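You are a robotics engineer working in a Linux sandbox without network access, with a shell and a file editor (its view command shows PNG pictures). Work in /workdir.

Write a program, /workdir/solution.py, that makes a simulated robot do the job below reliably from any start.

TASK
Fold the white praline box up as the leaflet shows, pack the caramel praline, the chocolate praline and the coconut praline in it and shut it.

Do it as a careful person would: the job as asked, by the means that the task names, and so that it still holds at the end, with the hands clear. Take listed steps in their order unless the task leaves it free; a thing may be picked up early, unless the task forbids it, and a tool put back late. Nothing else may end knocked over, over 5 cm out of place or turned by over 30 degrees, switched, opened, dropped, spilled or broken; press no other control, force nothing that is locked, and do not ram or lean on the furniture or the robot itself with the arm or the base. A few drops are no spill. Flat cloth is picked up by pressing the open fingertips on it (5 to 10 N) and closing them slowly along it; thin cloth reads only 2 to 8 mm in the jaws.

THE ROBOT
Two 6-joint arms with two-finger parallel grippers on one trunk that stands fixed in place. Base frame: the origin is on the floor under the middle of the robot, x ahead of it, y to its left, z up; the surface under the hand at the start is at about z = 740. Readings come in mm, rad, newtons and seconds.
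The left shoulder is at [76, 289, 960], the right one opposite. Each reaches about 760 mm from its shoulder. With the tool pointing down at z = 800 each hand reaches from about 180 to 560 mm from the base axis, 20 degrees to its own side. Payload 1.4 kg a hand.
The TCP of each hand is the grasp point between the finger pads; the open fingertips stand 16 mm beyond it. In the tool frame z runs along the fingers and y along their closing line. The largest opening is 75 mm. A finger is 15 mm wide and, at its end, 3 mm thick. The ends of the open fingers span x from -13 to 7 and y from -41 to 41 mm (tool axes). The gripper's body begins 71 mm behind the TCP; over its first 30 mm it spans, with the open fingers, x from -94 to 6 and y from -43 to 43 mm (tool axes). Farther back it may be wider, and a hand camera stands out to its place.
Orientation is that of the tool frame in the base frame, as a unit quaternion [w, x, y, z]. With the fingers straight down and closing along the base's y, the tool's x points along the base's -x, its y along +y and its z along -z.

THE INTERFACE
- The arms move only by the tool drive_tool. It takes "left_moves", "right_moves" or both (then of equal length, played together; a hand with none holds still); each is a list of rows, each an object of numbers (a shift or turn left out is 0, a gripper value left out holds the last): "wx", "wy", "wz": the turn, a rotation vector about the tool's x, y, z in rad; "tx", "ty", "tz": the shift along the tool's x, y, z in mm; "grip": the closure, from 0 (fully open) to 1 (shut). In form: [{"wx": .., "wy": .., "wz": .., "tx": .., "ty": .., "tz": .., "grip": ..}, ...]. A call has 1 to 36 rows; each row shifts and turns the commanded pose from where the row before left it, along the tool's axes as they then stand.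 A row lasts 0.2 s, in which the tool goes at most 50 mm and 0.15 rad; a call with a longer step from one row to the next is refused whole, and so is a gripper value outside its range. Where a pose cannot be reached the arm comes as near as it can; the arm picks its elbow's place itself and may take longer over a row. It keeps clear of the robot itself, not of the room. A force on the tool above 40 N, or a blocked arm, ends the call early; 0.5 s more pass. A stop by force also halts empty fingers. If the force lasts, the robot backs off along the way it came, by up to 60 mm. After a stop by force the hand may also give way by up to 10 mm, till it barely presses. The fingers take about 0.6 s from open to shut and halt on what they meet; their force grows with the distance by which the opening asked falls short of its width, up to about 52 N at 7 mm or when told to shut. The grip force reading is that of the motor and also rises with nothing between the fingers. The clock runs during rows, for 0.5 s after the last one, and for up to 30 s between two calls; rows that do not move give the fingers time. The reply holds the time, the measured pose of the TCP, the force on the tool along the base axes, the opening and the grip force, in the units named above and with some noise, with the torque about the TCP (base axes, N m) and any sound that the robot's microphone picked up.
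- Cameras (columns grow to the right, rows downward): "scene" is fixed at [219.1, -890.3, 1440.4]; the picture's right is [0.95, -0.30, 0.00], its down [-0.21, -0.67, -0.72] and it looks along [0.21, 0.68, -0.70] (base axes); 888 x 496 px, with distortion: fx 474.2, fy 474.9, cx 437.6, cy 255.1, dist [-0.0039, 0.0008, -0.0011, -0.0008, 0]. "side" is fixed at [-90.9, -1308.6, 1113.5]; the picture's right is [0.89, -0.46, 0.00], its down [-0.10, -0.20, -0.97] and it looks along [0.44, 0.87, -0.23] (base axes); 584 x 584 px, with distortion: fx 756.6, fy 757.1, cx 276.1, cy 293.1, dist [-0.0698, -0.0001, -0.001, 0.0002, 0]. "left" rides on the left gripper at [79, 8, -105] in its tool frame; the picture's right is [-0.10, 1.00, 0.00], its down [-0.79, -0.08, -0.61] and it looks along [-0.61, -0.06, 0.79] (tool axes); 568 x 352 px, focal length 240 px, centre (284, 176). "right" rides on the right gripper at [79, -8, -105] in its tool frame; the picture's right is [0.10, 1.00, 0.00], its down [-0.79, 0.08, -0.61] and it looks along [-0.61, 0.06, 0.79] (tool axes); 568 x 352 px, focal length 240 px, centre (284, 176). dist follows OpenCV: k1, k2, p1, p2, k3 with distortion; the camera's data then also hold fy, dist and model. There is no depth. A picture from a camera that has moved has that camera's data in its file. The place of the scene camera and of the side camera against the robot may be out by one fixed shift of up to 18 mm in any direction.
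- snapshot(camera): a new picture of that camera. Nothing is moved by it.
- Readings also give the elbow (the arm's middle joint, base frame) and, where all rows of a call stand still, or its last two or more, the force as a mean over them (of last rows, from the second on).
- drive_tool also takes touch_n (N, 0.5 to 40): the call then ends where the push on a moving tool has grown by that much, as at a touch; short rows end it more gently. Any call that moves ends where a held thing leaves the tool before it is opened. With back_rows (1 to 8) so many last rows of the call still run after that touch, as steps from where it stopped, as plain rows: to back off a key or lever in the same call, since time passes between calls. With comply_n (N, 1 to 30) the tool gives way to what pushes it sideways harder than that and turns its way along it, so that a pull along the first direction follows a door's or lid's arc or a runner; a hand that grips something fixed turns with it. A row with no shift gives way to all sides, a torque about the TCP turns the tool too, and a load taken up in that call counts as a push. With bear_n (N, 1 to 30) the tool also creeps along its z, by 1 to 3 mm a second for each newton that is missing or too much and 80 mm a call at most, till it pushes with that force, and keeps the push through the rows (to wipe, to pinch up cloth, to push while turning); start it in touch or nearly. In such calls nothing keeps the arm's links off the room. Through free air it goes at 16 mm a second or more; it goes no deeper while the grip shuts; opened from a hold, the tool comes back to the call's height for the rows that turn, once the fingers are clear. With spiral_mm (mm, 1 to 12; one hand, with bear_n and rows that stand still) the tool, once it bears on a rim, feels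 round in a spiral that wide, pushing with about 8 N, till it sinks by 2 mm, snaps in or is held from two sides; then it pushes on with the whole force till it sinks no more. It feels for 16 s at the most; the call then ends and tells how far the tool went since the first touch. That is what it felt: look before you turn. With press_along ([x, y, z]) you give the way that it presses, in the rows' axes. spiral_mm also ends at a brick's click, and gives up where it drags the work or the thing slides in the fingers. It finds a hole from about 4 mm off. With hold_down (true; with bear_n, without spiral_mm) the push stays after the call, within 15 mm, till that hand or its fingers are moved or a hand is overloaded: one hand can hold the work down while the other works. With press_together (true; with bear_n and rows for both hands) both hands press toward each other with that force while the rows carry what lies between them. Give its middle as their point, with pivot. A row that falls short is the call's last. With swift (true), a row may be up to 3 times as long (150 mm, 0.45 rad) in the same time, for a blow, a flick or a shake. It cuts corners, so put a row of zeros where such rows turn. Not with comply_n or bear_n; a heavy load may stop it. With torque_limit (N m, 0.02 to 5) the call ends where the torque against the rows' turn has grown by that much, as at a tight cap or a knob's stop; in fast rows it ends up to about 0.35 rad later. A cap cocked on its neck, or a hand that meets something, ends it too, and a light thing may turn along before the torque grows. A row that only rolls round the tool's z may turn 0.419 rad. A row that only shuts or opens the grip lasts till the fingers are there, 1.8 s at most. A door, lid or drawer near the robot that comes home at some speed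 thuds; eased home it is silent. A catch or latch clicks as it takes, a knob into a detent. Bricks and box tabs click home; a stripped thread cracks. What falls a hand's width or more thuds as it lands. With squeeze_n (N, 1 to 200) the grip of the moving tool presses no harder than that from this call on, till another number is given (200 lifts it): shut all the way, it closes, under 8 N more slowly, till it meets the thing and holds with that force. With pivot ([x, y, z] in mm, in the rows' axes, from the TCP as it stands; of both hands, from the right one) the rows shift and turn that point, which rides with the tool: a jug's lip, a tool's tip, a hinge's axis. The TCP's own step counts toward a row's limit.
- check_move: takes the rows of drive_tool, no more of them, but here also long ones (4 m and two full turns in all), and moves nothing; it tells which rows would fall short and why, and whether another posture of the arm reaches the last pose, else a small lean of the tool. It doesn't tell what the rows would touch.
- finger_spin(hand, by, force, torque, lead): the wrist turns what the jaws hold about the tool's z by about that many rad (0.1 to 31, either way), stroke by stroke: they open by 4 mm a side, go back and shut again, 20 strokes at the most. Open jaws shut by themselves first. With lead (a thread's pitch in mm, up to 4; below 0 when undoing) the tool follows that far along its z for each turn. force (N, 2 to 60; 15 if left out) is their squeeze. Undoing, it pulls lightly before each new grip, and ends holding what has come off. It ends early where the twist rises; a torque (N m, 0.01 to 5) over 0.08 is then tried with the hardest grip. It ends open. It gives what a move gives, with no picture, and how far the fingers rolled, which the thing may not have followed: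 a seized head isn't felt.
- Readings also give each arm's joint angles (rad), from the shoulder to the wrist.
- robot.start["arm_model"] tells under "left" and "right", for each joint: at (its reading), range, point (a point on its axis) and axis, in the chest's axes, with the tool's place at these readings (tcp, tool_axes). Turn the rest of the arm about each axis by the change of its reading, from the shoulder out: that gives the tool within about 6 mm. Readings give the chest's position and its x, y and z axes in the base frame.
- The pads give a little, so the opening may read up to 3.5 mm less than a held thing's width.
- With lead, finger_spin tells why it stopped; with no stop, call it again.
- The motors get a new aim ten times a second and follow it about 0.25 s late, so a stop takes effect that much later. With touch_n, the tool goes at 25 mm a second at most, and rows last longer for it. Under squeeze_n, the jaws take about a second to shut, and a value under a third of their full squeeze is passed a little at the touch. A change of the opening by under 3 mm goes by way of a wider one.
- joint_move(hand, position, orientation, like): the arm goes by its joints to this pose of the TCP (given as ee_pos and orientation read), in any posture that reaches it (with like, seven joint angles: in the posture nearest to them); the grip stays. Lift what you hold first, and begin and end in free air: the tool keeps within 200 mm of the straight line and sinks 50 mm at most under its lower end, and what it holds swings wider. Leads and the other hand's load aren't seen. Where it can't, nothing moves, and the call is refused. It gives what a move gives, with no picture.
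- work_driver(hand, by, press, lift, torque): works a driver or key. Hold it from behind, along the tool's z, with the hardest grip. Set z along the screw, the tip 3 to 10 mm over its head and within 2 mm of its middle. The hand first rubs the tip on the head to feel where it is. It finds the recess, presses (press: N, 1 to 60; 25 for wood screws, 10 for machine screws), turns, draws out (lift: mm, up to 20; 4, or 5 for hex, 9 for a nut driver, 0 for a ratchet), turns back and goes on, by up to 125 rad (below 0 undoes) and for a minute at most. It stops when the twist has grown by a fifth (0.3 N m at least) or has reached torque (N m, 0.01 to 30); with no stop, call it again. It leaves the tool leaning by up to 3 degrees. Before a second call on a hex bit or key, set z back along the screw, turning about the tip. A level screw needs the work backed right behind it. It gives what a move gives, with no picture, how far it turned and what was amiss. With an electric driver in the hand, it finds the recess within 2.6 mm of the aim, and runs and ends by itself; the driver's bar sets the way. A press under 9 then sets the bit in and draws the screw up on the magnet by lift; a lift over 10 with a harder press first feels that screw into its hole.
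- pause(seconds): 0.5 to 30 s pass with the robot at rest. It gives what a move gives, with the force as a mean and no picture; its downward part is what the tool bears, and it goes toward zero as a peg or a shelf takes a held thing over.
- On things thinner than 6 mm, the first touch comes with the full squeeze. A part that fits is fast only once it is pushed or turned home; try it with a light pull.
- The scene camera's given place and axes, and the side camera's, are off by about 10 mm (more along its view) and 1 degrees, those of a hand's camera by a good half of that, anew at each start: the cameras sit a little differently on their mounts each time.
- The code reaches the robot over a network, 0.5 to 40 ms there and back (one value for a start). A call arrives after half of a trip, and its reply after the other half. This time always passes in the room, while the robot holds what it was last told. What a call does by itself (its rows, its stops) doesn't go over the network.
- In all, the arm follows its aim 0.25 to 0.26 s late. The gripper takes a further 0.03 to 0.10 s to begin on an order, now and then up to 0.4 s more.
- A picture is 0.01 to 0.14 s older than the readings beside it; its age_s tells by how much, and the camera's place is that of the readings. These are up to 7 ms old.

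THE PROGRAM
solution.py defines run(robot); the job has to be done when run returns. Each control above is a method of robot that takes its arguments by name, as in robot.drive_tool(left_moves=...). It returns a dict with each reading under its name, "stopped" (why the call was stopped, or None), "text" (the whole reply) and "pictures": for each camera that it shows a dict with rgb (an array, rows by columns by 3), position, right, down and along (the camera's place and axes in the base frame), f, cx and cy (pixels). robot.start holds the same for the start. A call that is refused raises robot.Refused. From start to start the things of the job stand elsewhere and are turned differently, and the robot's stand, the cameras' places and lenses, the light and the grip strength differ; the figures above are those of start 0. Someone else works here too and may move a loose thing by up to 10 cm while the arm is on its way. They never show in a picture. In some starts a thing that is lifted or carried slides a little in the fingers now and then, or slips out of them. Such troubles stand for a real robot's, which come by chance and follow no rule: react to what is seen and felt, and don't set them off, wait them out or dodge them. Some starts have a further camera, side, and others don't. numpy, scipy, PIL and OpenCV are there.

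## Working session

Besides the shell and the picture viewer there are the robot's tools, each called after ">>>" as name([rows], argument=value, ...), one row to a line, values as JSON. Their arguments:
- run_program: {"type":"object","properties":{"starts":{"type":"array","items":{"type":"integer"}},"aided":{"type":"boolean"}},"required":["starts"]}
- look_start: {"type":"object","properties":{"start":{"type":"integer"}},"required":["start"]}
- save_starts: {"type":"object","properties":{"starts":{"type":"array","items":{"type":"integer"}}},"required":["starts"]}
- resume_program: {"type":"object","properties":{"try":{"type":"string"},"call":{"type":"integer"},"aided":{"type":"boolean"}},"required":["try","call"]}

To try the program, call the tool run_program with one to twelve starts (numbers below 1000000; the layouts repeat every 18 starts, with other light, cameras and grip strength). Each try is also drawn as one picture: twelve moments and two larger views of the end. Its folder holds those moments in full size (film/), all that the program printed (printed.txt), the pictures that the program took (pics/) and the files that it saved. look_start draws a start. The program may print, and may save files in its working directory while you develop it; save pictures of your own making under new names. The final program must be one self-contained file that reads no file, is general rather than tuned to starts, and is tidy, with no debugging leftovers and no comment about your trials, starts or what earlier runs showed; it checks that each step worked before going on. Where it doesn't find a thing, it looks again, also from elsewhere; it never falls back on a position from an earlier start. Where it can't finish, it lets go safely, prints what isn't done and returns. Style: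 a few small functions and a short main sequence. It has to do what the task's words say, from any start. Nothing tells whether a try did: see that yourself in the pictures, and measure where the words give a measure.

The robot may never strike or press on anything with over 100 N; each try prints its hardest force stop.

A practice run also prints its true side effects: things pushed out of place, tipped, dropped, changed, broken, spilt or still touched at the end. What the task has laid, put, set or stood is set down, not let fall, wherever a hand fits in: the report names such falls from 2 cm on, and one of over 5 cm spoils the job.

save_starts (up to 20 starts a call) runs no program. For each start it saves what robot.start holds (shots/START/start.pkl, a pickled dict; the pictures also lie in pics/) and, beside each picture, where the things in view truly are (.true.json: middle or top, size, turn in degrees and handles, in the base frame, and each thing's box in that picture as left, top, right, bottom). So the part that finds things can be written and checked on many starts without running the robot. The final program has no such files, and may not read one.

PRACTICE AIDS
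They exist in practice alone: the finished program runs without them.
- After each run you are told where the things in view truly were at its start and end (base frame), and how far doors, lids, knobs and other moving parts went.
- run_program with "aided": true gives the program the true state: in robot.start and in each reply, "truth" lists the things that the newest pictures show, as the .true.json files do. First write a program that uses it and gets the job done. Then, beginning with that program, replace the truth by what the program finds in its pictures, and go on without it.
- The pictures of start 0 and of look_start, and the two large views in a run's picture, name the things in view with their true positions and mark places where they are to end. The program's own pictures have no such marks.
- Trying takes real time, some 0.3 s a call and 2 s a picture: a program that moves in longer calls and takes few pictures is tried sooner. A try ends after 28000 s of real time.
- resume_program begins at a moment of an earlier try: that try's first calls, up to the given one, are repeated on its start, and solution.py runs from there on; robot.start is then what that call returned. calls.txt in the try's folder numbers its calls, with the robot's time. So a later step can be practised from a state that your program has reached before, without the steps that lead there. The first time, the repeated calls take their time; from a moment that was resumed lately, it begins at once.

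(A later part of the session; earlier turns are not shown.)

```bash
cd /workdir/src; cat p2_box.py p3_see.py
```

```text
# ---------------------------------------------------------------- the box

# The flat blank in the box's frame: x toward the front wall, y toward the near side.
Panel = namedtuple("Panel", "parent hinge heading width outline")
CARD = 3.0


def whole(half):
    return half + [(x, -y) for x, y in half[::-1]]


def side_panels(side, sign):
    """The side, its ears and the lid's wing on one half of the blank."""
    panels = {
        "side": ("base", (0, 96.5), 90, 49.8, [(100, 96.5), (100, 146.3), (-96.7, 146.3), (-96.7, 96.5)]),
        "front ear": (side + " side", (100, 96.5), 0, 60,
                      [(100, 98.5), (160.4, 98.5), (160.4, 134), (141, 144.4), (100, 144.4)]),
        "back ear": (side + " side", (-96.7, 96.5), 180, 57,
                     [(-96.7, 144.4), (-133.4, 144.4), (-153.3, 134.4), (-153.3, 98.5), (-96.7, 98.5)]),
        "wing": ("lid", (-255, 91.8), 90, 42, [(-155, 91.8), (-160.5, 103.5), (-171, 115), (-184.5, 125),
                                               (-200.6, 133.8), (-319.3, 133.8), (-334.8, 91.8)])}
    return {f"{side} {name}": Panel(parent, (x, sign * y), sign * heading, width, (np.array(outline) * [1, sign])[::sign])
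            for name, (parent, (x, y), heading, width, outline) in panels.items()}


PANELS = {
    "base": Panel(None, (0, 0), 0, 0, whole([(-100, -96.5), (103.2, -96.5)])),
    "front wall": Panel("base", (103.2, 0), 0, 50.2, whole([(103.2, -93.5), (153.4, -93.5)])),
    "wall top": Panel("front wall", (153.4, 0), 0, 6.6, whole([(153.4, -93.5), (160, -93.3)])),
    "inner wall": Panel("wall top", (160, 0), 0, 47, whole(
        [(160, -93.3), (207, -90), (207, -70), (209.5, -68), (209.5, -37), (207, -35)])),
    "back wall": Panel("base", (-100, 0), 180, 50, whole([(-150, -93.5), (-100, -93.5)])),
    "lid": Panel("back wall", (-150, 0), 180, 192.5, whole([(-342.5, -91.8), (-150, -91.8)])),
    "tuck flap": Panel("lid", (-342.5, 0), 180, 41, whole([(-383.4, -75.7), (-342.5, -87)])),
    **side_panels("near", 1), **side_panels("far", -1)}
CREASES = {name: pose([*panel.hinge, CARD / 2], turn(z=panel.heading)) for name, panel in PANELS.items() if panel.parent}
BOUNDS = {name: ConvexHull(panel.outline).equations for name, panel in PANELS.items()}


def rim_points():
    """Points along all panels' outlines: their panel, place, direction and whether the card is cut there."""
    rim = []
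    for name, panel in PANELS.items():
        corners = np.c_[panel.outline, np.full(len(panel.outline), CARD / 2)]
        creases = [inv(crease) for other, crease in CREASES.items() if name in (other, PANELS[other].parent)]
        for a, b in zip(corners, np.roll(corners, -1, 0)):
            cut, way = all(abs(carry(crease, (a + b) / 2)[0]) > 1 for crease in creases), (b - a) / norm(b - a)
            rim += [(name, point, way, cut) for point in np.linspace(a + 3 * way, b - 3 * way, round(norm(b - a) / 4 - 1))]
    return [np.array(column) for column in zip(*rim)]


RIM_PANEL, RIM_PLACE, RIM_WAY, RIM_CUT = rim_points()
RIM_INDEX = np.array([list(PANELS).index(name) for name in RIM_PANEL])
WHOLE_RIM = np.ones(len(RIM_INDEX), bool)


def hanging_from(names):
    """Marks the rim points that move with these creases."""
    moved = set(names)
    for name, panel in PANELS.items():
        if panel.parent in moved:
            moved.add(name)
    return np.isin(RIM_PANEL, list(moved))


class Box(dict):
    """Where the box lies (x, y, heading) and the angle of each crease."""

    def frames(self):
        """For each panel, the pose that takes the flat blank's coordinates to the room."""
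        frames = {"base": pose([self["x"], self["y"], TABLE], turn(z=self["heading"]))}
        for name, crease in CREASES.items():
            frames[name] = frames[PANELS[name].parent] @ crease @ pose(axes=turn(y=-self[name])) @ inv(crease)
        return frames

    def frame(self, name="base"):
        return self.frames()[name]

    def hinge(self, name):
        """A crease in the room: x across it and outward, z up from the panel that carries it."""
        return self.frame(PANELS[name].parent) @ CREASES[name]

    def rim(self, eye):
        """The rim points on the faces turned to an eye, the rim's direction, and the way out of the panel."""
        frames = np.array(list(self.frames().values()))[RIM_INDEX]
        points = np.einsum("nij,nj->ni", frames[:, :3, :3], RIM_PLACE) + frames[:, :3, 3]
        ways, normals = np.einsum("nij,nj->ni", frames[:, :3, :3], RIM_WAY), frames[:, :3, 2]
        return points + CARD / 2 * normals * np.sign(dot(normals, eye - points))[:, None], ways, np.cross(ways, normals)

    def depth(self, eye, points):
        """How far from the eye the rays to these points meet the card."""
        rays, nearest = unit(points - eye), np.full(len(points), np.inf)
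        for name, frame in self.frames().items():
            origin, local = carry(inv(frame), eye), rays @ frame[:3, :3]
            far = (CARD / 2 - origin[2]) / (local[:, 2] + 1e-12)
            inside = (np.c_[origin[:2] + far[:, None] * local[:, :2], np.ones(len(far))] @ BOUNDS[name].T).max(1) < 1
            nearest = np.where(inside & (far > 0), np.minimum(far, nearest), nearest)
        return nearest


# ---------------------------------------------------------------- seeing

PLACE = ["x", "y", "heading"]
WORK_X, WORK_Y = 400, -200      # where the right hand reaches all round the box
BOTH_HANDS_Y = -130             # where the left hand reaches into it too
PLAN = np.stack(np.meshgrid(np.arange(0, 900, 4.0), np.arange(-900, 600, 4.0), [TABLE], indexing="ij"), -1)[:, :, 0]
FINGER_ENDS = np.array([[5.6, -38.8, -2], [5.6, 38.8, -2]])
RING = np.array([[cos(angle), sin(angle), 0] for angle in range(0, 360, 15)])
FLAWS = np.array([4, 4, 7, 0.6, 0.6, 0.6,  1.5, 2, 2, 4, 2, 3,  25, 8, 8, 0.4, 1, 0.3])     # likely sizes

Edges = namedtuple("Edges", "index pixels normals")


def sample(image, pixels):
    pixels = np.clip(pixels, -9, 9999).astype(np.float32)
    return cv2.remap(image, pixels[..., 0], pixels[..., 1], cv2.INTER_LINEAR)


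def stuff(colours):
    """Which colours are of card, of wood and of the dark robot."""
    red, brown = colours[..., 0], colours[..., 2] < 0.7 * colours[..., 0]
    dark = (red < 0.2) | (~brown & (red < 0.36))
    return ~brown & ~dark, brown & ~dark, dark


class View:
    """A hand camera's picture, balanced so that card is white."""

    def __init__(self, picture, joints, camera):
        rgb, self.joints, self.camera = picture["rgb"], joints, camera
        self.image = np.float32(rgb / np.median(rgb[rgb[..., 2] >= np.percentile(rgb[..., 2], 88)], 0))
        self.focal, self.centre = picture["f"], np.array([picture["cx"], picture["cy"]]) - 0.5

    def pixels(self, points):
        local = carry(inv(self.camera), points)
        return self.centre + self.focal * local[..., :2] / np.maximum(local[..., 2:], 1)

    def colours(self, points):
        return sample(self.image, self.pixels(points))

    def expected(self, box, among):
        """The box's edges that should show: its outline, and cut edges that face the camera."""
        eye, index = self.camera[:3, 3], np.flatnonzero(among)
        points, ways, outs = (column[index] for column in box.rim(eye))
        across = unit(np.cross(ways, points - eye))
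        across *= np.sign(dot(across, outs))[:, None]
        pixels = self.pixels(points)
        normals = unit(self.pixels(points + ways) - pixels)[:, ::-1] * [1, -1]
        normals *= np.sign(dot(normals, self.pixels(points + across) - pixels))[:, None]
        shown = np.isinf(box.depth(eye, points + 4 * across)) | RIM_CUT[index] & (dot(outs, unit(eye - points)) > 0.4)
        shown &= (box.depth(eye, points) > norm(points - eye, axis=1) - 4) & (dot(across, outs) > 0.06)
        shown &= (abs(pixels - self.centre) < self.centre - 6).all(1)
        return Edges(index[shown], pixels[shown], normals[shown])

    def match(self, box, among, reach):
        """The edges found within reach pixels of the expected ones, how far off, and how many were sought."""
        index, pixels, normals = self.expected(box, among)
        steps = np.arange(-reach - 5, reach + 5.1, 0.5)
        colours = sample(self.image, np.vstack([pixels[:, None] + steps[:, None] * normals[:, None],
                                                np.zeros((1, len(steps), 2))]))[:-1]
        (card, _, dark), blue = stuff(colours), colours[..., 2]
        drop, hidden = -np.gradient(blue, axis=1), np.roll(dark, -10, 1) & np.roll(dark, -7, 1)
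        real = np.roll(card, 4, 1) & ~hidden & (np.roll(blue, -3, 1) < 0.82 * np.roll(blue, 3, 1))
        real &= (drop >= np.roll(drop, 1, 1)) & (drop >= np.roll(drop, -1, 1)) & (abs(steps) <= reach)
        near = (real * drop / (1 + 2 * (steps / reach) ** 2)).argmax(1)[:, None] + np.arange(-2, 3)
        weights = np.maximum(np.take_along_axis(drop, near, 1), 1e-4) ** 2
        off, found = dot(weights, steps[near]) / weights.sum(1), real.any(1)
        sought = found | ~(hidden | np.roll(dark, 4, 1))[:, len(steps) // 2]
        return Edges(index[found], (pixels + off[:, None] * normals)[found], normals[found]), off[found], sought.sum()

    def support(self, box, among, reach=2.5):
        """How many rim points the picture bears out, less a charge for those it does not."""
        _, off, sought = self.match(box, among, reach)
        return np.sum(1 / (1 + (off / (0.6 * reach)) ** 2)) - 0.35 * sought

    def misfit(self, points, edges):
        return dot(self.pixels(points[edges.index]) - edges.pixels, edges.normals)

    def fit(self, box, keys, among, reaches):
        """The box with these of its values fitted to the picture's edges."""
        def errors(values):
            points = Box(box, **dict(zip(keys, values))).rim(self.camera[:3, 3])[0]
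            return np.r_[self.misfit(points, edges), (values - before) / 10]

        for reach in reaches:
            edges, before = self.match(box, among, reach)[0], [box[key] for key in keys]
            box = Box(box, **dict(zip(keys, least_squares(errors, before, loss="cauchy", f_scale=reach / 4, ftol=1e-3).x)))
        return box

    def guesses(self, box, distance, swing):
        """The box itself, then the places within a distance and a swing of it where its silhouette fits best."""
        yield box
        card, wood, _ = np.float32(stuff(self.colours(PLAN)))
        shape = np.float32(np.isfinite(box.depth(self.camera[:3, 3], PLAN.reshape(-1, 3)))).reshape(card.shape)
        middle, angles, scores = (np.array([box["y"], box["x"]]) - PLAN[0, 0, 1::-1]) / 4, np.arange(-swing, swing + 1, 3.0), []
        for angle in angles:
            move = cv2.getRotationMatrix2D(tuple(middle), angle, 1)
            move[:, 2] += 110 - middle
            inside = cv2.warpAffine(shape, move, (221, 221))
            around = cv2.dilate(inside, np.ones((13, 13))) - inside
            scores.append(sum(cv2.filter2D(image, -1, weights, borderType=cv2.BORDER_CONSTANT)
                              for image, weights in ((card, 0.3 * inside - 0.5 * around), (wood, around - inside))))
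        scores = np.where(norm(PLAN[..., :2] - [box["x"], box["y"]], axis=2) < distance, scores, -np.inf)
        for _ in range(12):
            turned, *spot = np.unravel_index(scores.argmax(), scores.shape)
            x, y, _ = PLAN[tuple(spot)]
            yield Box(box, x=x, y=y, heading=box["heading"] + angles[turned])
            scores[max(turned - 4, 0):turned + 5, norm(PLAN[..., :2] - [x, y], axis=2) < 50] = -np.inf

    def share(self, box, among):
        """The share of the expected edges that the picture shows."""
        _, off, sought = self.match(box, among, 2)
        return len(off) / max(sought, 60)

    def track(self, box, names):
        """The box as it lies now, with the named creases measured anew, or None."""
        steady = ~hanging_from(names)
        fits = [self.with_angles(self.fit(box, PLACE, steady, (5, 3)), names)]
        for guess in self.guesses(box, 150, 30):
            fits.append(self.fit(guess, PLACE, steady, (18, 12, 8, 4, 3)))
            box = max(fits, key=lambda fit: self.support(fit, steady) + 3 * (fit is fits[0]))
            if self.share(box, steady) > 0.75:
                break
        box = box if box is fits[0] else self.with_angles(box, names)
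        box = self.fit(box, PLACE + [name for name in CREASES if name in names or abs(box[name]) > 5], WHOLE_RIM, (4, 2))
        return box if self.share(box, WHOLE_RIM) > 0.55 else None

    def with_angles(self, box, names):
        """The box with the angles of the named creases that fit the picture best."""
        moving, step = hanging_from(names), 3 * len(names)
        ranges = [range(-42 if "ear" in name else 0, 133 if name == "inner wall" else 112, step) for name in names]
        scanned = sorted((Box(box, **dict(zip(names, angles))) for angles in product(*ranges)),
                         key=lambda box: -self.support(box, moving, step))
        fits = (self.fit(box, names, moving, (step + 2, 3)) for box in scanned[:step] + [box])
        return max(fits, key=lambda fit: self.support(fit, WHOLE_RIM))

    def blank_edges(self, blank):
        """Finds the flat blank from a camera whose place is in doubt: where it seems to lie and its edges, or None."""
        def errors(change):
            self.camera = before @ pose(change[:3], turn(*change[3:] / 5))
            return np.r_[self.misfit(points, edges), change * reach / 100]

        given = self.camera
        for guess in list(self.guesses(blank, 320, 60))[1:6]:
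            points = guess.rim(given[:3, 3])[0]
            for reach in (30, 20, 14, 10, 6, 3, 2):
                before, edges = self.camera, self.match(guess, WHOLE_RIM, reach)[0]
                errors(least_squares(errors, np.zeros(6), loss="cauchy", f_scale=reach / 5).x)
            share, self.camera = self.share(guess, WHOLE_RIM), given
            if share > 0.75 and len(edges.index) > 150:
                return guess, edges

    def roundness(self, centres):
        """How much of a praline's rim shows round each of these points."""
        sight, best = (centres - self.camera[:3, 3])[:, None], 0
        rim = centres[:, None] + 5 * np.tanh(-4 * dot(RING, sight) / sight[..., 2])[..., None] * UP
        logs = cv2.GaussianBlur(np.log(self.image + 0.1), None, 1)
        for radius in (24.5, 27.5):
            pixels = self.pixels(rim + radius * RING)
            u, v = np.moveaxis(unit(self.pixels(rim + radius * RING + np.roll(RING, 6, 0)) - pixels)[..., None], -2, 0)
            right, down = (sample(cv2.Sobel(logs, -1, *way) / 8, pixels) for way in ((1, 0), (0, 1)))
            across, along = norm(right * v - down * u, axis=-1), norm(right * u + down * v, axis=-1)
            best = np.maximum(best, (across - 1.5 * along) / (across + 0.02))
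        return best.mean(1)

    def almonds(self, centres):
        """How much darker three almonds are than the praline's top between them."""
        shade = np.log(self.colours(centres[:, None] + 14 * RING + 9 * UP)[..., 1] + 0.1).reshape(-1, 3, 8)
        middle = np.log(self.colours(centres[:, None] + 3 * RING[::8] + 9 * UP)[..., 1] + 0.1).min(1, keepdims=True)
        return np.clip((np.minimum(np.roll(shade.min(1), 4, 1), middle) - shade.max(1)).max(1), 0, 0.35)

    def pralines(self):
        """The middles of the pralines in view, by name."""
        centres, found = PLAN[40:, 120:].reshape(-1, 3)[::2] + 17 * UP, {}
        scores = self.roundness(centres) + self.almonds(centres)
        for _ in range(8):
            near = centres[scores.argmax()] + np.mgrid[-5:6, -5:6, :1].reshape(3, -1).T
            fine = self.roundness(near) + self.almonds(near)
            centre = near[fine > fine.max() - 0.08].mean(0)
            scores[norm(centres - centre, axis=1) < 45] = 0
            red, _, blue = np.median(self.colours(centre + 9 * UP + RING * [[[4]], [[20]]]), (0, 1))
            name = "chocolate" if self.almonds(near).max() < 0.18 else "coconut" if blue > 0.68 * red else "caramel"
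            on_wood = stuff(self.colours(centre - 8 * UP + 39 * RING[None]))[1].mean() > 0.75
            if fine.max() > 0.76:
                found.setdefault(name, centre - 9 * UP * on_wood)
        return found


def finger_ends(views):
    """The pixels of the open fingertips, which stay dark in every view."""
    brightest, ends = np.max([view.image[120:185, :, 2] for view in views], 0), []
    for left in (190, 320):
        patch = cv2.resize(brightest[:, left:left + 60], None, fx=4, fy=4)
        _, labels, sizes, _ = cv2.connectedComponentsWithStats(np.uint8(patch < np.percentile(patch, [5, 60]).mean()))
        ends.append(np.argwhere(labels == 1 + sizes[1:, 4].argmax())[:200].mean(0)[::-1] / 4 - 0.375 + [left, 120])
    return np.array(ends)


class SeeingArm(Arm):
    """An arm and its camera. Views of the flat blank show how both differ from their given model."""

    def __init__(self, robot, name):
        super().__init__(robot, name)
        picture = robot.start["pictures"][name]
        axes = rotation(rotvec(np.transpose([picture[axis] for axis in ("right", "down", "along")])))
        self.given_mount = self.mount = inv(self.command) @ pose(picture["position"], axes)
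        self.flaws = np.zeros(18)

    def view(self):
        self.wait(0.5)
        joints = self.joints() - self.slack
        return View(self.robot.snapshot(camera=self.name)["pictures"][self.name], joints, self.true_pose(joints) @ self.mount)

    def stand(self, x, y, height, facing=0, tilt=(0, 0)):
        return self.leaning(pose([x, y, TABLE + height], turn(*tilt) @ turn(z=facing + 180) @ DOWN))

    def view_from(self, *stand):
        self.travel(self.stand(*stand), 75)
        return self.view()

    def park(self):
        self.travel(self.stand(330, 330 if self.name == "left" else -450, 200))

    def adjust(self, blank, freedom, views, sightings):
        """Fits the camera's mount, the joints' offsets, the arm's base and the blank's place to the seen edges."""
        def errors(values):
            self.flaws, shoulder = values[:18], pose(self.points[0])
            mount, offsets, base = (self.flaws * FLAWS).reshape(3, 6)
            self.mount, self.offsets = self.given_mount @ pose(mount[:3], turn(*mount[3:])), np.radians(offsets)
            self.base = shoulder @ pose(base[:3], turn(*base[3:])) @ inv(shoulder)
            blank.update(zip(PLACE, place + values[18:] * freedom))
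            for view in views:
                view.camera = self.true_pose(view.joints) @ self.mount
            points = carry(blank.frame(), RIM_PLACE + [0, 0, CARD / 2])
            tips = views[0].pixels(carry(views[0].camera @ inv(self.mount), FINGER_ENDS))
            return np.concatenate([view.misfit(points, edges) for view, edges in sightings]
                                  + [np.repeat(tips - ends, 100), np.repeat(values / 3, 100)])

        ends, place = finger_ends(views), np.array([blank[key] for key in PLACE])
        errors(least_squares(errors, np.r_[self.flaws, 0, 0, 0], loss="soft_l1", max_nfev=12, ftol=1e-3).x)

    def calibrate(self, blank, known, views):
        """Gives the blank's place if all views agree on it, or else None."""
        found = [(view, *sighting) for view in views[:4] if (sighting := view.blank_edges(blank))]
        if not found:
            return None
        blank, freedom = (Box(blank), 0) if known else (found[0][1], 200)
        self.adjust(blank, freedom, views, [(view, edges) for view, _, edges in found])
        for reach in (16, 8, 4):
            self.adjust(blank, freedom, views, [(view, view.match(blank, WHOLE_RIM, reach)[0]) for view in views])
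        matches = [view.match(blank, WHOLE_RIM, 3) for view in views]
        return blank if all(len(off) > 0.75 * sought - 10 for _, off, sought in matches) else None


# x, y, height, the way the camera faces and the hand's tilt; the left hand's x and y count from the box
RIGHT_STANDS = [(330, -230, 270, 0), (370, -20, 230, 90), (380, -340, 280, 90), (380, -200, 250, -90),
                (470, -350, 110, -90, (0, -30)), (310, -150, 120, -90), (380, -450, 130, 0, (-15, -20)),
                (380, -60, 130, 0, (20, 0)), (470, -260, 120, 90), (320, -300, 120, 90, (0, 25))]
LEFT_STANDS = [(-20, 190, 230, -90), (-60, 170, 220, 0), (-20, 260, 200, -45), (0, 180, 110, -90, (-25, 0)),
               (-70, 170, 110, 0, (0, -15)), (40, 250, 130, 30, (0, -20)), (-50, 400, 220, 0, (-10, 0))]
PRALINE_STANDS = [(390, 190, 260, 0), (290, 190, 240, 0), (490, 190, 220, 0, (0, -18)), (450, 60, 230, 70), (420, 330, 230, -70)]


class Cell:
    """The two arms and what they have seen of the table, the box and the pralines."""

    def __init__(self, robot):
        self.left, self.right = SeeingArm(robot, "left"), SeeingArm(robot, "right")
        self.box, self.edge, self.room, self.pralines = None, None, None, {}

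    def calibrate(self, arm, stands):
        """Looks at the flat blank from all the stands; again, a little aside, if the views disagree."""
        for aside in (0, 20, -20):
            views = [arm.view_from(x, y + aside, *rest) for x, y, *rest in stands]
            unseen = Box(dict.fromkeys(CREASES, 0.0), x=WORK_X, y=WORK_Y, heading=90)
            if blank := arm.calibrate(self.box or unseen, bool(self.box), views):
                self.box = blank
                return views
        raise Failed(f"the {arm.name} camera does not find the flat blank")

    def survey(self):
        """Finds the blank, the table's near edge, and for each spot the room to the next other thing."""
        self.left.park()
        colours = np.array([view.colours(PLAN) for view in self.calibrate(self.right, RIGHT_STANDS)[:4]])
        colours = np.ma.median(np.ma.array(colours, mask=np.stack([stuff(colours)[2]] * 3, -1)), 0)
        blank = np.isfinite(self.box.depth(1e5 * UP, PLAN.reshape(-1, 3))).reshape(PLAN.shape[:2])
        colours[cv2.dilate(np.uint8(blank), np.ones((7, 7))) > 0] = np.ma.masked
        x, y = PLAN[:, 0, 0], PLAN[0, :, 1]
        grey = (colours[..., 2] > 0.66 * colours[..., 0])[:, abs(y - WORK_Y) < 550].mean(1).filled(0) > 0.75
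        self.edge = x[grey & (x < self.box["x"])].max(initial=150)
        taken = np.float32((colours[..., 2].filled(0) > 0.55) & (x[:, None] > self.edge + 12))
        taken = (cv2.medianBlur(taken, 3) > 0) & (cv2.blur(taken, (25, 25)) > 0.1)
        self.room = 4 * cv2.distanceTransform(np.uint8(~taken), cv2.DIST_L2, 5)

    def free_place(self, x, y, nearer):
        """The box set square, as close to (x, y) as the other things leave room; it may come so much nearer."""
        def cost(box):
            room = sample(self.room, (box.rim(1e5 * UP)[0][None, :, 1::-1] - PLAN[0, 0, 1::-1]) / 4).min()
            return np.hypot(box["x"] - x, box["y"] - y) + 8 * max(28 - room, 0)

        return min((Box(self.box, x=x + dx, y=other, heading=90)
                    for dx in range(-nearer, 6, 5) for other in range(WORK_Y - 60, y + 41, 5)), key=cost)

    def look(self, arm, *names, height=140):
        """Measures the box's place and the named creases anew, from above the last of them and along it."""
        spot = carry(self.box.hinge(names[-1]), [20, 0, 0])
        if arm.aim[2, 3] < TABLE + height - 85:
            arm.withdraw(height - 60)
        for higher, turned in ((0, 90), (40, 0), (100, 60)):
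            facing = (self.box["heading"] + PANELS[names[-1]].heading + turned + 45) % 180 - 45
            if facing > 45 and (arm.aim[1, 0] > 0 or facing > 105 or arm is self.left):
                facing -= 180
            view = arm.view_from(spot[0] - 35 * cos(facing), spot[1] - 35 * sin(facing), min(height + higher, 290), facing)
            if box := view.track(self.box, names):
                self.box.update(box)
                return self.box
        raise Failed(f"the {names[-1]} cannot be made out")

    def find(self, name):
        """The middle of a praline: looks where it was last seen, then over the left of the table and into the box."""
        last = [(self.pralines[name][0] - 20, self.pralines[name][1], 170)] if name in self.pralines else []
        for x, y, *rest in last + PRALINE_STANDS + [(self.box["x"] - 25, self.box["y"] + 40, 230)]:
            seen = self.left.view_from(min(x, 520), y, *rest).pralines()
            self.pralines.update(seen)
            if name in seen:
                return seen[name]
        raise Failed(f"the {name} praline is not to be seen")
```

```bash
cd /workdir/src; cat p4_task.py
```

```text
# ---------------------------------------------------------------- folding

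class Section:
    """The upright plane across a crease in which a hand works, its jaws closing across the crease.

    x runs outward from the crease and z up from it; roll leans the hand inward.
    """

    def __init__(self, hinge, outer, lean=0):
        self.hinge, self.outer = hinge, outer
        self.axes = turn(x=lean) @ turn(z=90 * outer) @ DOWN

    def at(self, x, z, roll, gap=None, down=0, inward=0):
        return Step(self.hinge @ pose([x, 0, z], turn(y=-roll) @ self.axes), gap, self.hinge[:3, :3] @ [-inward, 0, -down])

    def place(self, arm, finger=0):
        return carry(inv(self.hinge) @ arm.now(), [0, finger * arm.opening() / 2, 0])[[0, 2]]

    def roll_limit(self, arm, rolls):
        reached = rolls[0]
        for roll in rolls[1:]:
            if not arm.reaches(self.at(*((32, 45) if roll < 10 else (-20 * sin(roll), 15)), roll).pose, 0.04):
                break
            reached = roll
        return reached


def section_for(arm, hinge):
    """The way to stand over a crease that leaves the most roll, with its outward and inward limits."""
    choices = []
    for outer in (-1, 1):
        for along in (0, -25, 25, -50, 50):
            section = Section(hinge @ pose([0, along, 0]), outer)
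            least, most = section.roll_limit(arm, range(4, -17, -4)), section.roll_limit(arm, range(30, 43, 2))
            choices.append((most - 3 * max(least, -12) - abs(along) / 20, section, least, most))
    return max(choices, key=lambda choice: choice[0])[1:]


def prise(arm, section, width, angle, top):
    """Pins the card at a flat flap's crease, squeezes the flap's edge and rolls it up off the table."""
    inner, width = -section.outer, width * cos(angle + 4)
    arm.approach(section.at(width / 2 - 3, 18 + angle, -3).pose, width + 20, 75)
    arm.move([section.at(-13, 0.5, -3), section.at(-13, 0.5, -3, down=10), section.at(-4, 0.5, -4, width + 4, 10),
              section.at(-4, 0.5, -4, down=21)], 22, finger=inner)
    arm.shut(16, inner)
    arm.move([section.at(1, 1.5, roll, None, min(21, 26 - roll / 4), -min(roll / 8, 4.5)) for roll in (20, top)], spin=15, finger=inner)
    arm.move([section.at(1, 1.5, top - 8, arm.gap + 4, 2), section.at(1, 10, top - 14),
              section.at(-2, 24, top - 22, width + 14), section.at(-2, 60, 5)], 70, finger=inner)


def take_flap(arm, section, width, angle, least_roll):
    """Slips one finger under a raised flap and shuts, which stands it up between the pads.

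    Gives the hand's roll and how far the fingertips are from the crease.
    """
    roll = max(least_roll, angle - 90)
    across, along = np.array([cos(roll), sin(roll)]), np.array([-sin(roll), cos(roll)])
    flap = np.array([cos(angle), sin(angle)])
    for radius in range(14, int(width)):
        inner = radius * flap + [0, 2]
        gap = (width * flap - inner) @ across
        if (inner + gap * across)[1] > 0.5:
            break
    middle, depth = inner + gap / 2 * across, (width * flap - inner) @ along
    arm.approach(section.at(*middle + (depth + 12) * along, roll).pose, gap + 16, 75)
    arm.move([section.at(*middle, roll)], 50)
    arm.move([section.at(*middle, roll, gap, 2), section.at(*(width - depth) * along, roll, 0, 6)], 25)
    if not 1 < arm.shut() < 12:
        raise Failed("the flap is not between the fingers")
    return roll, np.clip(section.place(arm)[1] / cos(roll), 10, width - 5)


def bend_flap(arm, section, radius, roll):
    """Leans a held flap inward and lets it go."""
    arm.move([section.at(-radius * sin(angle), radius * cos(angle), angle, down=10) for angle in np.linspace(0, roll, 4)])
    arm.wait(4)
    arm.move([section.at(0, radius, 0, down=3), section.at(0, radius, 0, 60)])
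    arm.withdraw(75)


def press_over(arm, section, angle):
    """Pins the card inside an upright flap with one finger and presses the flap over with the other."""
    roll, radius, inner = 27, 35, -section.outer
    gap = radius * sin(angle) / sin(roll)
    pin = radius * cos(angle) - gap * cos(roll)
    arm.approach(section.at(pin + 40, 55, 5).pose, 75, 75)
    arm.move([section.at(pin, 12, 5)], 50, finger=inner)
    arm.settle()
    arm.move([section.at(pin, 2, 5), section.at(pin, 2, 5, down=15)], 30, finger=inner)
    arm.move([section.at(pin, 2, roll, 45, 15), section.at(pin, 2, roll, gap, 18)], 8, 12, inner)
    arm.wait(6)
    arm.move([section.at(pin, 2, roll, gap + 25, 12), section.at(pin, 2, 15, 70, 6), section.at(pin, 2, 15)], 15, finger=inner)
    arm.move([section.at(-15, 70, 5)])


@contextmanager
def recovering(arm):
    """Lets go and draws back if the enclosed moves fail, so that they can be tried again."""
    try:
        yield
    except Failed as trouble:
        print("Trying again:", trouble)
        let_go(arm)


def let_go(arm, height=90):
    """Opens the jaws a little and lifts the hand; by the joints if a straight lift is stopped."""
    try:
        arm.move([Step(arm.aim, min(arm.opening() + 14, 75))])
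        arm.withdraw(height)
    except Failed:
        arm.travel(arm.leaning(pose(max(TABLE + height - arm.aim[2, 3], 30) * UP) @ arm.aim, 0.15))


def angles_below(cell, name, least, tries):
    """Yields a crease's angle for as long as it is seen to be too small."""
    while (angle := cell.look(cell.right, name)[name]) < least:
        if (tries := tries - 1) < 0:
            raise Failed(f"the {name} stays at {angle:.0f} degrees")
        yield max(angle, 0)


def fold_flap(cell, name, wanted):
    """Folds a flap that lies on the table far over, so that it springs back to the wanted angle."""
    arm, width, over = cell.right, PANELS[name].width, (wanted + 4) / 0.6
    for angle in angles_below(cell, name, wanted - 5, 11):
        section, least, most = section_for(arm, cell.box.hinge(name))
        with recovering(arm):
            if angle < 24:
                prise(arm, section, width, angle, most)
            elif angle < 62:
                bend_flap(arm, section, take_flap(arm, section, width, angle, least)[1], min(over - 90, 36))
                over += 4
            else:
                press_over(arm, section, min(over, 172))
                over += 5


def lies_at(box, goal, within):
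    return np.hypot(box["x"] - goal["x"], box["y"] - goal["y"]) < within and abs(box["heading"] - goal["heading"]) < within / 3.5


def slide_blank(cell, x):
    """Drags and turns the flat blank by pressing on it. The fingers slip a little, so they go farther."""
    arm, goal, down = cell.right, cell.free_place(x, WORK_Y, 70), -12 * UP
    for _ in range(7):
        if lies_at(cell.look(arm, "back wall", height=200), goal, 16):
            return
        start, end = (box.frame() @ pose([-75, 0, CARD], turn(z=90) @ DOWN) for box in (cell.box, goal))
        start, end = arm.leaning(start, 0.1), arm.leaning(blend(start, end, 1.15), 0.1)
        push = down + 5 * unit(end[:3, 3] - start[:3, 3])
        with recovering(arm):
            arm.approach(pose(15 * UP) @ start, 70, 60)
            arm.move([Step(start), Step(start, force=down), Step(start, force=push), Step(end, force=push),
                      Step(end, force=down / 2), Step(pose(60 * UP) @ end)], 55, 15)
    raise Failed("the blank does not slide")


def shift_box(cell, x, y, nearer=10):
    """Slides the box over the table by its far side."""
    arm, goal = cell.right, cell.free_place(x, y, nearer)
    for _ in range(4):
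        if lies_at(cell.box, goal, 12) or lies_at(cell.look(arm, "far side"), goal, 13):
            return
        section, least, _ = section_for(arm, cell.box.hinge("far side") @ pose([0, -25, 0]))
        with recovering(arm):
            _, radius = take_flap(arm, section, PANELS["far side"].width, cell.box["far side"], least)
            held = section.at(0, radius + 1, 0).pose
            arm.move([Step(held), Step(goal.frame() @ inv(cell.box.frame()) @ held)], 80, 20)
            arm.move([Step(arm.aim, 40)])
            cell.box.update({key: goal[key] for key in PLACE})
            arm.withdraw(85)
        cell.look(arm, "far side")
    raise Failed("the box does not slide")


def hold_down(arm, point, heading, lean, newtons):
    """Presses on the card with both fingertips, the hand leaning toward the heading."""
    spots = [pose(point, turn(z=heading) @ turn(y=lean) @ turn(z=flip) @ DOWN) for flip in (0, 180)]
    spot = max(spots, key=lambda spot: arm.solve(spot)[1])
    arm.approach(pose(15 * UP) @ spot, 36, 90)
    arm.move([Step(spot), Step(spot, force=newtons * (spot[:3, 2] - 2 * UP) / 3)], 50)


def release(arm, height=90):
    arm.move([Step(arm.aim)])
    arm.withdraw(height)


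def twist_ear(arm, box, name, folded):
    """Takes an ear from above and twists it round its upright crease."""
    panel = PANELS[name]
    end, side = np.sign(panel.hinge)
    corner = box.frame() @ pose([*panel.hinge, 29], turn(z=panel.heading))
    axes = turn(y=-22) @ turn(z=180) @ DOWN if side > 0 else DOWN

    def holding(angle):
        return corner @ pose(axes=turn(z=-end * side * angle)) @ pose([40, 0, 0], axes)

    first = next((angle for angle in range(int(box[name]), folded, 3) if arm.reaches(holding(angle), 0.08)), 90)
    start = pose(carry(box.frame(name) @ CREASES[name], [40, 28 * end * side, 0]), holding(first)[:3, :3])
    arm.approach(pose(34 * UP) @ start, 36, 75)
    arm.move([Step(start), Step(holding(first), 3)], 60)
    if not 1 < arm.shut() < 7:
        raise Failed(f"the {name} is not between the fingers")
    arm.move([Step(holding(angle)) for angle in np.linspace(first, folded, 10)], spin=38)
    arm.wait(5)
    arm.move([Step(holding(angle)) for angle in np.linspace(folded, 90, 4)], spin=38)
    arm.move([Step(arm.aim, 30)])
    arm.withdraw(85)


def fold_sides(cell):
    """A flap is prised up with its crease on the table, so the box is shifted to suit each."""
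    slide_blank(cell, WORK_X - 5)
    cell.right.park()
    cell.calibrate(cell.left, [(cell.box["x"] + x, cell.box["y"] + y, *rest) for x, y, *rest in LEFT_STANDS])
    cell.left.park()
    ck("calibrated")
    fold_flap(cell, "far side", 93)
    ck("far side")
    shift_box(cell, np.clip(cell.edge + 110, WORK_X, 440), WORK_Y)
    fold_flap(cell, "near side", 93)


def fold_ears(cell):
    """The left hand holds the blank down while the right turns the ears in."""
    shift_box(cell, np.clip(cell.edge + 85, WORK_X, 420), WORK_Y)
    cell.right.park()
    for side, sign in (("far", 1), ("near", -1)):
        hold_down(cell.left, carry(cell.box.frame(), [188, 66 * sign, CARD]), cell.box["heading"] + 5 + 25 * sign, 35, 11)
        for name in (f"{side} front ear", f"{side} back ear"):
            for _ in angles_below(cell, name, 68, 4):
                with recovering(cell.right):
                    twist_ear(cell.right, cell.box, name, 150)
        release(cell.left)
    cell.left.park()


# the three creases' angles, the fingertip's radius, the hand's roll, its force down and inward
CREASE_TOP = [(70, 0, 30, 11, -22, 0, 2), (90, 5, 35, 11, -22, 2, 4), (90, 35, 42, 11, -22, 9, 6),
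              (90, 65, 45, 11, -22, 12, 4), (90, 92, 48, 11, -20, 14, 4)]
ROLL_DOWN = [(90, 55, 33, 14, -25, 0, 3), (90, 55, 33, 41, -30, 0, 3), (90, 80, 36, 41, -25, 3, 1),
             (90, 85, 53, 41, -8, 2, 1), (90, 85, 65, 41, 6, 1, 0), (90, 76, 90, 41, 4, 0, -2), (90, 64, 116, 41, 0, 0, -2)]


def on_inner_wall(wall, top, inner, radius, off=0):
    """Where a fingertip touches the inner wall's outer face, in the front wall's section."""
    face = wall + top + inner
    return sum(length * np.array([cos(angle), sin(angle)]) for length, angle in (
        (50.2, wall), (6.6, wall + top), (radius, face), (off + np.interp(face, (90, 200), (4, 1.5)), face - 90)))


def front_section(arm, box):
    for lean in range(0, 41, 4):
        section = Section(box.hinge("front wall") @ pose([0, 45, 0]), 1, -lean)
        if all(arm.reaches(section.at(*place).pose) for place in ((-30, 95, -22), (-30, 18, 8), (-10, 10, 12))):
            break
    return section


def raise_front(arm, section, box):
    """Lifts the inner wall's edge with the fingertips, and the front wall with it."""
    edge = on_inner_wall(box["front wall"], box["wall top"], box["inner wall"], 47, -4)
    arm.approach(section.at(*edge + [15, 10], -22).pose, 0, 115)
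    arm.move([section.at(edge[0] + off, max(edge[1] - 9, 1), -22) for off in (15, 1)], 40)
    arm.move([section.at(*on_inner_wall(wall, 8, inner, 38), -22, None, down, inward) for wall, inner, down, inward in (
        (8, 34, -0.5, 1), (25, 40, -0.5, 1.5), (45, 40, 0, 2), (65, 40, 0, 2), (90, 40, 1, 3))], 40)
    arm.wait(3)
    arm.move([section.at(*on_inner_wall(wall, 0, 25, 38), -22) for wall in (70, 40)] + [section.at(75, 120, -22)], 80)
    box.update({"front wall": 48, "inner wall": 23})


def follow(arm, section, stroke, least_gap):
    """One finger follows the inner wall while the other stays behind the front wall."""
    steps = []
    for *place, roll, down, inward in stroke:
        x, z = on_inner_wall(*place)
        gap = (1.5 - x) / cos(roll) if roll < 0 else (1.5 - x) * cos(roll) + (50 - z) * sin(roll)
        steps.append(section.at(x, z, roll, max(gap, least_gap), down, inward))
    for step in steps:
        arm.move([step], 25, finger=-1)


def roll_over(arm, section, box):
    """Rolls the inner wall down over the ears. Pushing close to its crease first folds the wall top too."""
    if box["wall top"] + box["inner wall"] < 65:
        start = on_inner_wall(box["front wall"], box["wall top"], box["inner wall"], 11, 15)
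        arm.approach(section.at(*start + [20, 10], -22).pose, 26, 115)
        arm.move([section.at(*start, -22)], finger=-1)
        follow(arm, section, CREASE_TOP, 19)
        arm.wait(2)
        follow(arm, section, ROLL_DOWN, 0)
    else:
        arm.approach(section.at(35, 60, -30).pose, 55, 115)
        arm.move([section.at(55, 25, -30), section.at(25, 36, -30), section.at(2, 42, -30, inward=3)], 40, finger=1)
        follow(arm, section, ROLL_DOWN[2:], 0)
    box.update({"wall top": 52, "inner wall": 62})


def pinch_home(arm, section):
    """Pinches the double wall and rocks it, pressing down, till both tabs click into their slots."""
    arm.shut(30)
    x, z = section.place(arm, -1)
    for roll, newtons in ((0, 14), (4, 14), (7, 14), (10, 18), (3, 22), (-6, 22), (10, 22)):
        arm.move([section.at(x, z - 2, roll, None, newtons)], finger=-1)
        if arm.clicks >= 2:
            break
    arm.move([section.at(x, z - 2, 5, None, 4)], finger=-1)
    arm.move([Step(arm.aim, 40)])
    arm.withdraw(90)


def fold_front(cell):
    """The right hand holds the base down while the left folds the front wall up and locks its inner wall."""
    left, right, box = cell.left, cell.right, cell.box
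    for angle in angles_below(cell, "inner wall", 13, 5):
        with recovering(right):
            prise(right, Section(box.hinge("inner wall") @ pose([0, 30, 0]), 1), PANELS["inner wall"].width, angle, 36)
    shift_box(cell, np.clip(cell.edge + 80, WORK_X, 420), BOTH_HANDS_Y, 30)
    ck("inner wall lifted")
    hold_down(right, carry(box.frame(), [-50, 12, CARD]), box["heading"] + 180, 33, 16)
    left.clicks = 0
    for _ in range(7):
        section = front_section(left, cell.look(left, "front wall", "inner wall", height=150))
        with recovering(left):
            if box["front wall"] < 28:
                raise_front(left, section, box)
            else:
                roll_over(left, section, box)
                pinch_home(left, section)
        if left.clicks:
            break
    release(right)
    left.park()
    if not left.clicks:
        raise Failed("the inner wall's tabs do not click home")
    box.update(dict.fromkeys(("front wall", "wall top", "inner wall", "near side", "far side", "near front ear", "far front ear"), 90))
    ck("clicked")
    hold_down(right, carry(cell.look(right, "front wall").frame(), [96, 0, 53]), box["heading"], 0, 30)
    right.wait(3)
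    release(right)
    if cell.look(right, "front wall")["front wall"] < 80:
        raise Failed("the front wall has sprung open")


def fold_lid_flaps(cell):
    """The tuck flap is left short of square, so that it will press on the front wall and hold the lid."""
    shift_box(cell, WORK_X, BOTH_HANDS_Y, 50)
    fold_flap(cell, "far wing", 95)
    ck("far wing")
    shift_box(cell, np.clip(cell.edge + 105, WORK_X, 440), BOTH_HANDS_Y)
    fold_flap(cell, "near wing", 95)
    ck("near wing")
    fold_flap(cell, "tuck flap", 54)
    shift_box(cell, np.clip(cell.edge + 80, WORK_X, 420), BOTH_HANDS_Y, 30)


# ---------------------------------------------------------------- packing

SPOTS = {"caramel": (-33, 36), "chocolate": (40, -36), "coconut": (42, 38)}
CARRY_HEIGHT = TABLE + 75


def grip_pose(arm, point, least_lean, others):
    """A pose for a praline at this point, and its lean. The jaws stay level and clear of the other pralines."""
    out = point - arm.points[0]
    for lean in range(least_lean, 60, 3):
        grips = [pose(point, turn(z=np.degrees(np.arctan2(out[1], out[0])) + swing) @ turn(y=-lean) @ turn(z=180) @ DOWN)
                 for swing in (0, 15, -15, 30, -30, 45, -45)]
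        grips = [grip for grip in grips if arm.reaches(grip, 0.03) and arm.reaches(drawn_back(grip), 0.03)]
        if grips:
            return max(grips, key=lambda grip: min([55] + [norm(carry(grip, [0, y, 0]) - other)
                                                          for y in (-40, 40) for other in others])), lean
    raise Failed(f"the {arm.name} hand cannot reach {point.round()}")


def drawn_back(grip):
    rise = CARRY_HEIGHT - grip[2, 3]
    return pose([*-0.6 * rise * grip[:2, 2], rise]) @ grip


def check_held(arm, name):
    if not 38 < arm.opening() < 60:
        raise Failed(f"the {name} praline is not in the fingers")


def transfer(cell, name, target):
    """Picks a praline up and sets it down at the target. A steeply leaning hand sees too little for a last look."""
    arm, point = cell.left, cell.pralines[name]
    others = [other for key, other in cell.pralines.items() if key != name]
    in_box = abs(carry(inv(cell.box.frame()), point)[:2]).max() < 95
    low = np.r_[point[:2], target[2] if in_box else point[2] - 3.5]
    grip, lean = grip_pose(arm, low, grip_pose(arm, target, 0, others)[1], others)
    place, _ = grip_pose(arm, target, min(lean, 24), others)
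    arm.travel(drawn_back(grip), 75)
    if lean < 28 and norm(arm.view().pralines().get(name, point) - point) > 12:
        raise Failed(f"the {name} praline has been moved")
    arm.move([Step(pose(20 * UP) @ grip), Step(grip), Step(grip, 60)], 70)
    arm.shut(12)
    for steps, speed in (([pose(20 * UP) @ grip, drawn_back(grip)], 70), ([drawn_back(place)], 150), ([pose(20 * UP) @ place, place], 60)):
        check_held(arm, name)
        arm.move([Step(step) for step in steps], speed)
    arm.move([Step(place, force=-2 * UP)])
    arm.move([Step(place, 66), Step(pose(20 * UP) @ place), Step(drawn_back(place))], 70)
    cell.pralines[name] = target
    arm.withdraw(120)


def pack(cell):
    cell.right.park()
    for name, spot in SPOTS.items():
        target, tries = carry(cell.look(cell.left, "front wall", height=170).frame(), [*spot, CARD + 4]), 6
        while norm((cell.find(name) - target)[:2]) > 25:
            if (tries := tries - 1) < 0:
                raise Failed(f"the {name} praline is not in the box")
            with recovering(cell.left):
                transfer(cell, name, target)


# ---------------------------------------------------------------- shutting

# the lid's angle, the fingertip's radius on it and the hand's roll
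PUSH_OVER = [(10, 160, -25), (20, 145, -25), (30, 130, -28), (40, 115, -31), (50, 105, -34), (60, 100, -37), (68, 100, -40)]


def on_lid(wall, lid, radius, off=0):
    """A point by the lid's outer face, in the back wall's section."""
    return sum(length * np.array([cos(angle), sin(angle)])
               for length, angle in ((50, wall), (radius, wall + lid), (off, wall + lid - 90)))


def back_up(arm, box):
    """Sets the fingertips against the front wall, so that the box cannot slide away."""
    front = Section(box.hinge("front wall"), 1)
    arm.approach(front.at(22, 34, -40).pose, 0, 110)
    arm.move([front.at(5, 28, -40)], 40)


def lift_lid(arm, box):
    """Raises the lid by its tuck flap, so that it stays off the table."""
    def holding(angle):
        short = np.interp(angle, (0, 30), (0, 28))
        return section.at(*on_lid(angle, 0, 192.5 + radius * sin(short), -radius * cos(short)), angle - short)

    section, flap = Section(box.hinge("back wall"), -1, 24), Box(box, **{"back wall": 0, "lid": 0}).hinge("tuck flap")
    flap[:3, 3] = box.hinge("tuck flap")[:3, 3]
    flap[2, 3] = max(flap[2, 3], TABLE + 3.5)
    radius = take_flap(arm, Section(flap, -1, 24), PANELS["tuck flap"].width, box["tuck flap"], -12)[1] + 2
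    angles = [angle for angle in range(0, 85, 4) if angle < 60 or arm.reaches(holding(angle).pose)]
    arm.move([holding(angle) for angle in angles])
    arm.wait(4)
    arm.move([holding(angle) for angle in angles[::-1] if angle >= 32])
    arm.move([Step(arm.aim, 60), Step(arm.leaning(arm.aim @ pose([0, 0, -45])))])


def swing_lid(arm, box):
    """Pushes the raised lid over from behind till its wings are between the sides."""
    section, wall, lid = Section(box.hinge("back wall"), -1, 14), box["back wall"], box["lid"]
    if wall + lid < 80:
        corner = on_lid(wall, lid, 194)
        arm.travel(arm.leaning(section.at(*corner + [50, 80], -10).pose), 0)
        arm.move([section.at(*corner + [35, -25], -25)])
        arm.move([section.at(*on_lid(angle, lid, 194) + [-6, -25], -25) for angle in np.linspace(wall, 88 - lid, 8)], 80)
    else:
        arm.travel(arm.leaning(section.at(*on_lid(wall, lid, 130, 60), -30).pose), 0)
    arm.move([section.at(*on_lid(90, angle, radius, 3), roll) for angle, radius, roll in PUSH_OVER
              if angle >= min(wall + lid - 90, 68)], 70)


def tuck_in(left, right, box):
    """One left finger holds the lid down while the other folds the tuck flap in behind the front wall."""
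    front, back = Section(box.hinge("front wall"), 1), Section(box.hinge("back wall"), -1, 14)

    def touches(rise, tuck=90):
        corner = np.array([-205 + 192.5 * cos(rise), 50 + 192.5 * sin(rise)])
        return [corner + length * np.array([cos(angle), sin(angle)]) + 2 * np.array([-sin(angle), cos(angle)])
                for length, angle in ((-17, rise), (28, rise - tuck))]

    def fork(rise, tuck, push=0):
        on_top, on_flap = touches(rise, tuck)
        x, z = on_flap - on_top
        return front.at(*on_top, np.degrees(np.arctan2(z, x)), np.hypot(x, z), 0, push)

    free = np.clip(box["tuck flap"], 45, 70)
    left.move([front.at(50, 40, -40), front.at(50, 120, -30), Step(left.leaning(front.at(-15, 160, -21).pose), 42)])
    left.move([fork(17, free)], 50, finger=-1)
    right.move([back.at(-85, 120, -40), back.at(25, 85, -35), back.at(18, 36, -30)])
    right.move([back.at(4, 36, -30, inward=1.5)], 30)
    left.move([fork(17, tuck, push) for tuck, push in zip(np.linspace(free, 104, 4), (2, 3, 4, 4))], 20, 15, -1)
    left.move([fork(9, 100, 4)], 25, 15, -1)
    ck("tucked")
    left.move([front.at(*touches(8)[0], -25), front.at(*touches(4)[0], -20, down=1)], 25, finger=-1)
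    left.move([front.at(-30, 85, -22), front.at(-40, 75, -22, 0)], 60)
    left.move([front.at(-40, 52, -22, down=2), front.at(-40, 49, -22, down=7)], 25)
    left.wait(6)
    left.move([front.at(-40, 52, -22), front.at(-30, 90, -25)], 60)
    right.move([back.at(30, 45, -30), back.at(50, 110, -20)])


def shut_lid(cell):
    left, right, box = cell.left, cell.right, cell.box
    for _ in range(6):
        left.park()
        cell.look(right, "back wall", "lid", height=270)
        raised = box["back wall"] + box["lid"]
        if raised > 174:
            return
        with recovering(left), recovering(right):
            back_up(left, box)
            if raised < 16:
                lift_lid(right, cell.look(right, "tuck flap"))
                ck("lid lifted")
            else:
                swing_lid(right, box)
                tuck_in(left, right, box)
                box.update({"back wall": 90, "lid": 90})
        let_go(left, 120)
    raise Failed("the lid does not stay shut")


STEPS = {"find the blank": Cell.survey, "fold the sides up": fold_sides, "turn the ears in": fold_ears,
         "fold and lock the front wall": fold_front, "fold the lid's wings and tuck flap": fold_lid_flaps,
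         "pack the pralines": pack, "shut the lid": shut_lid}
```

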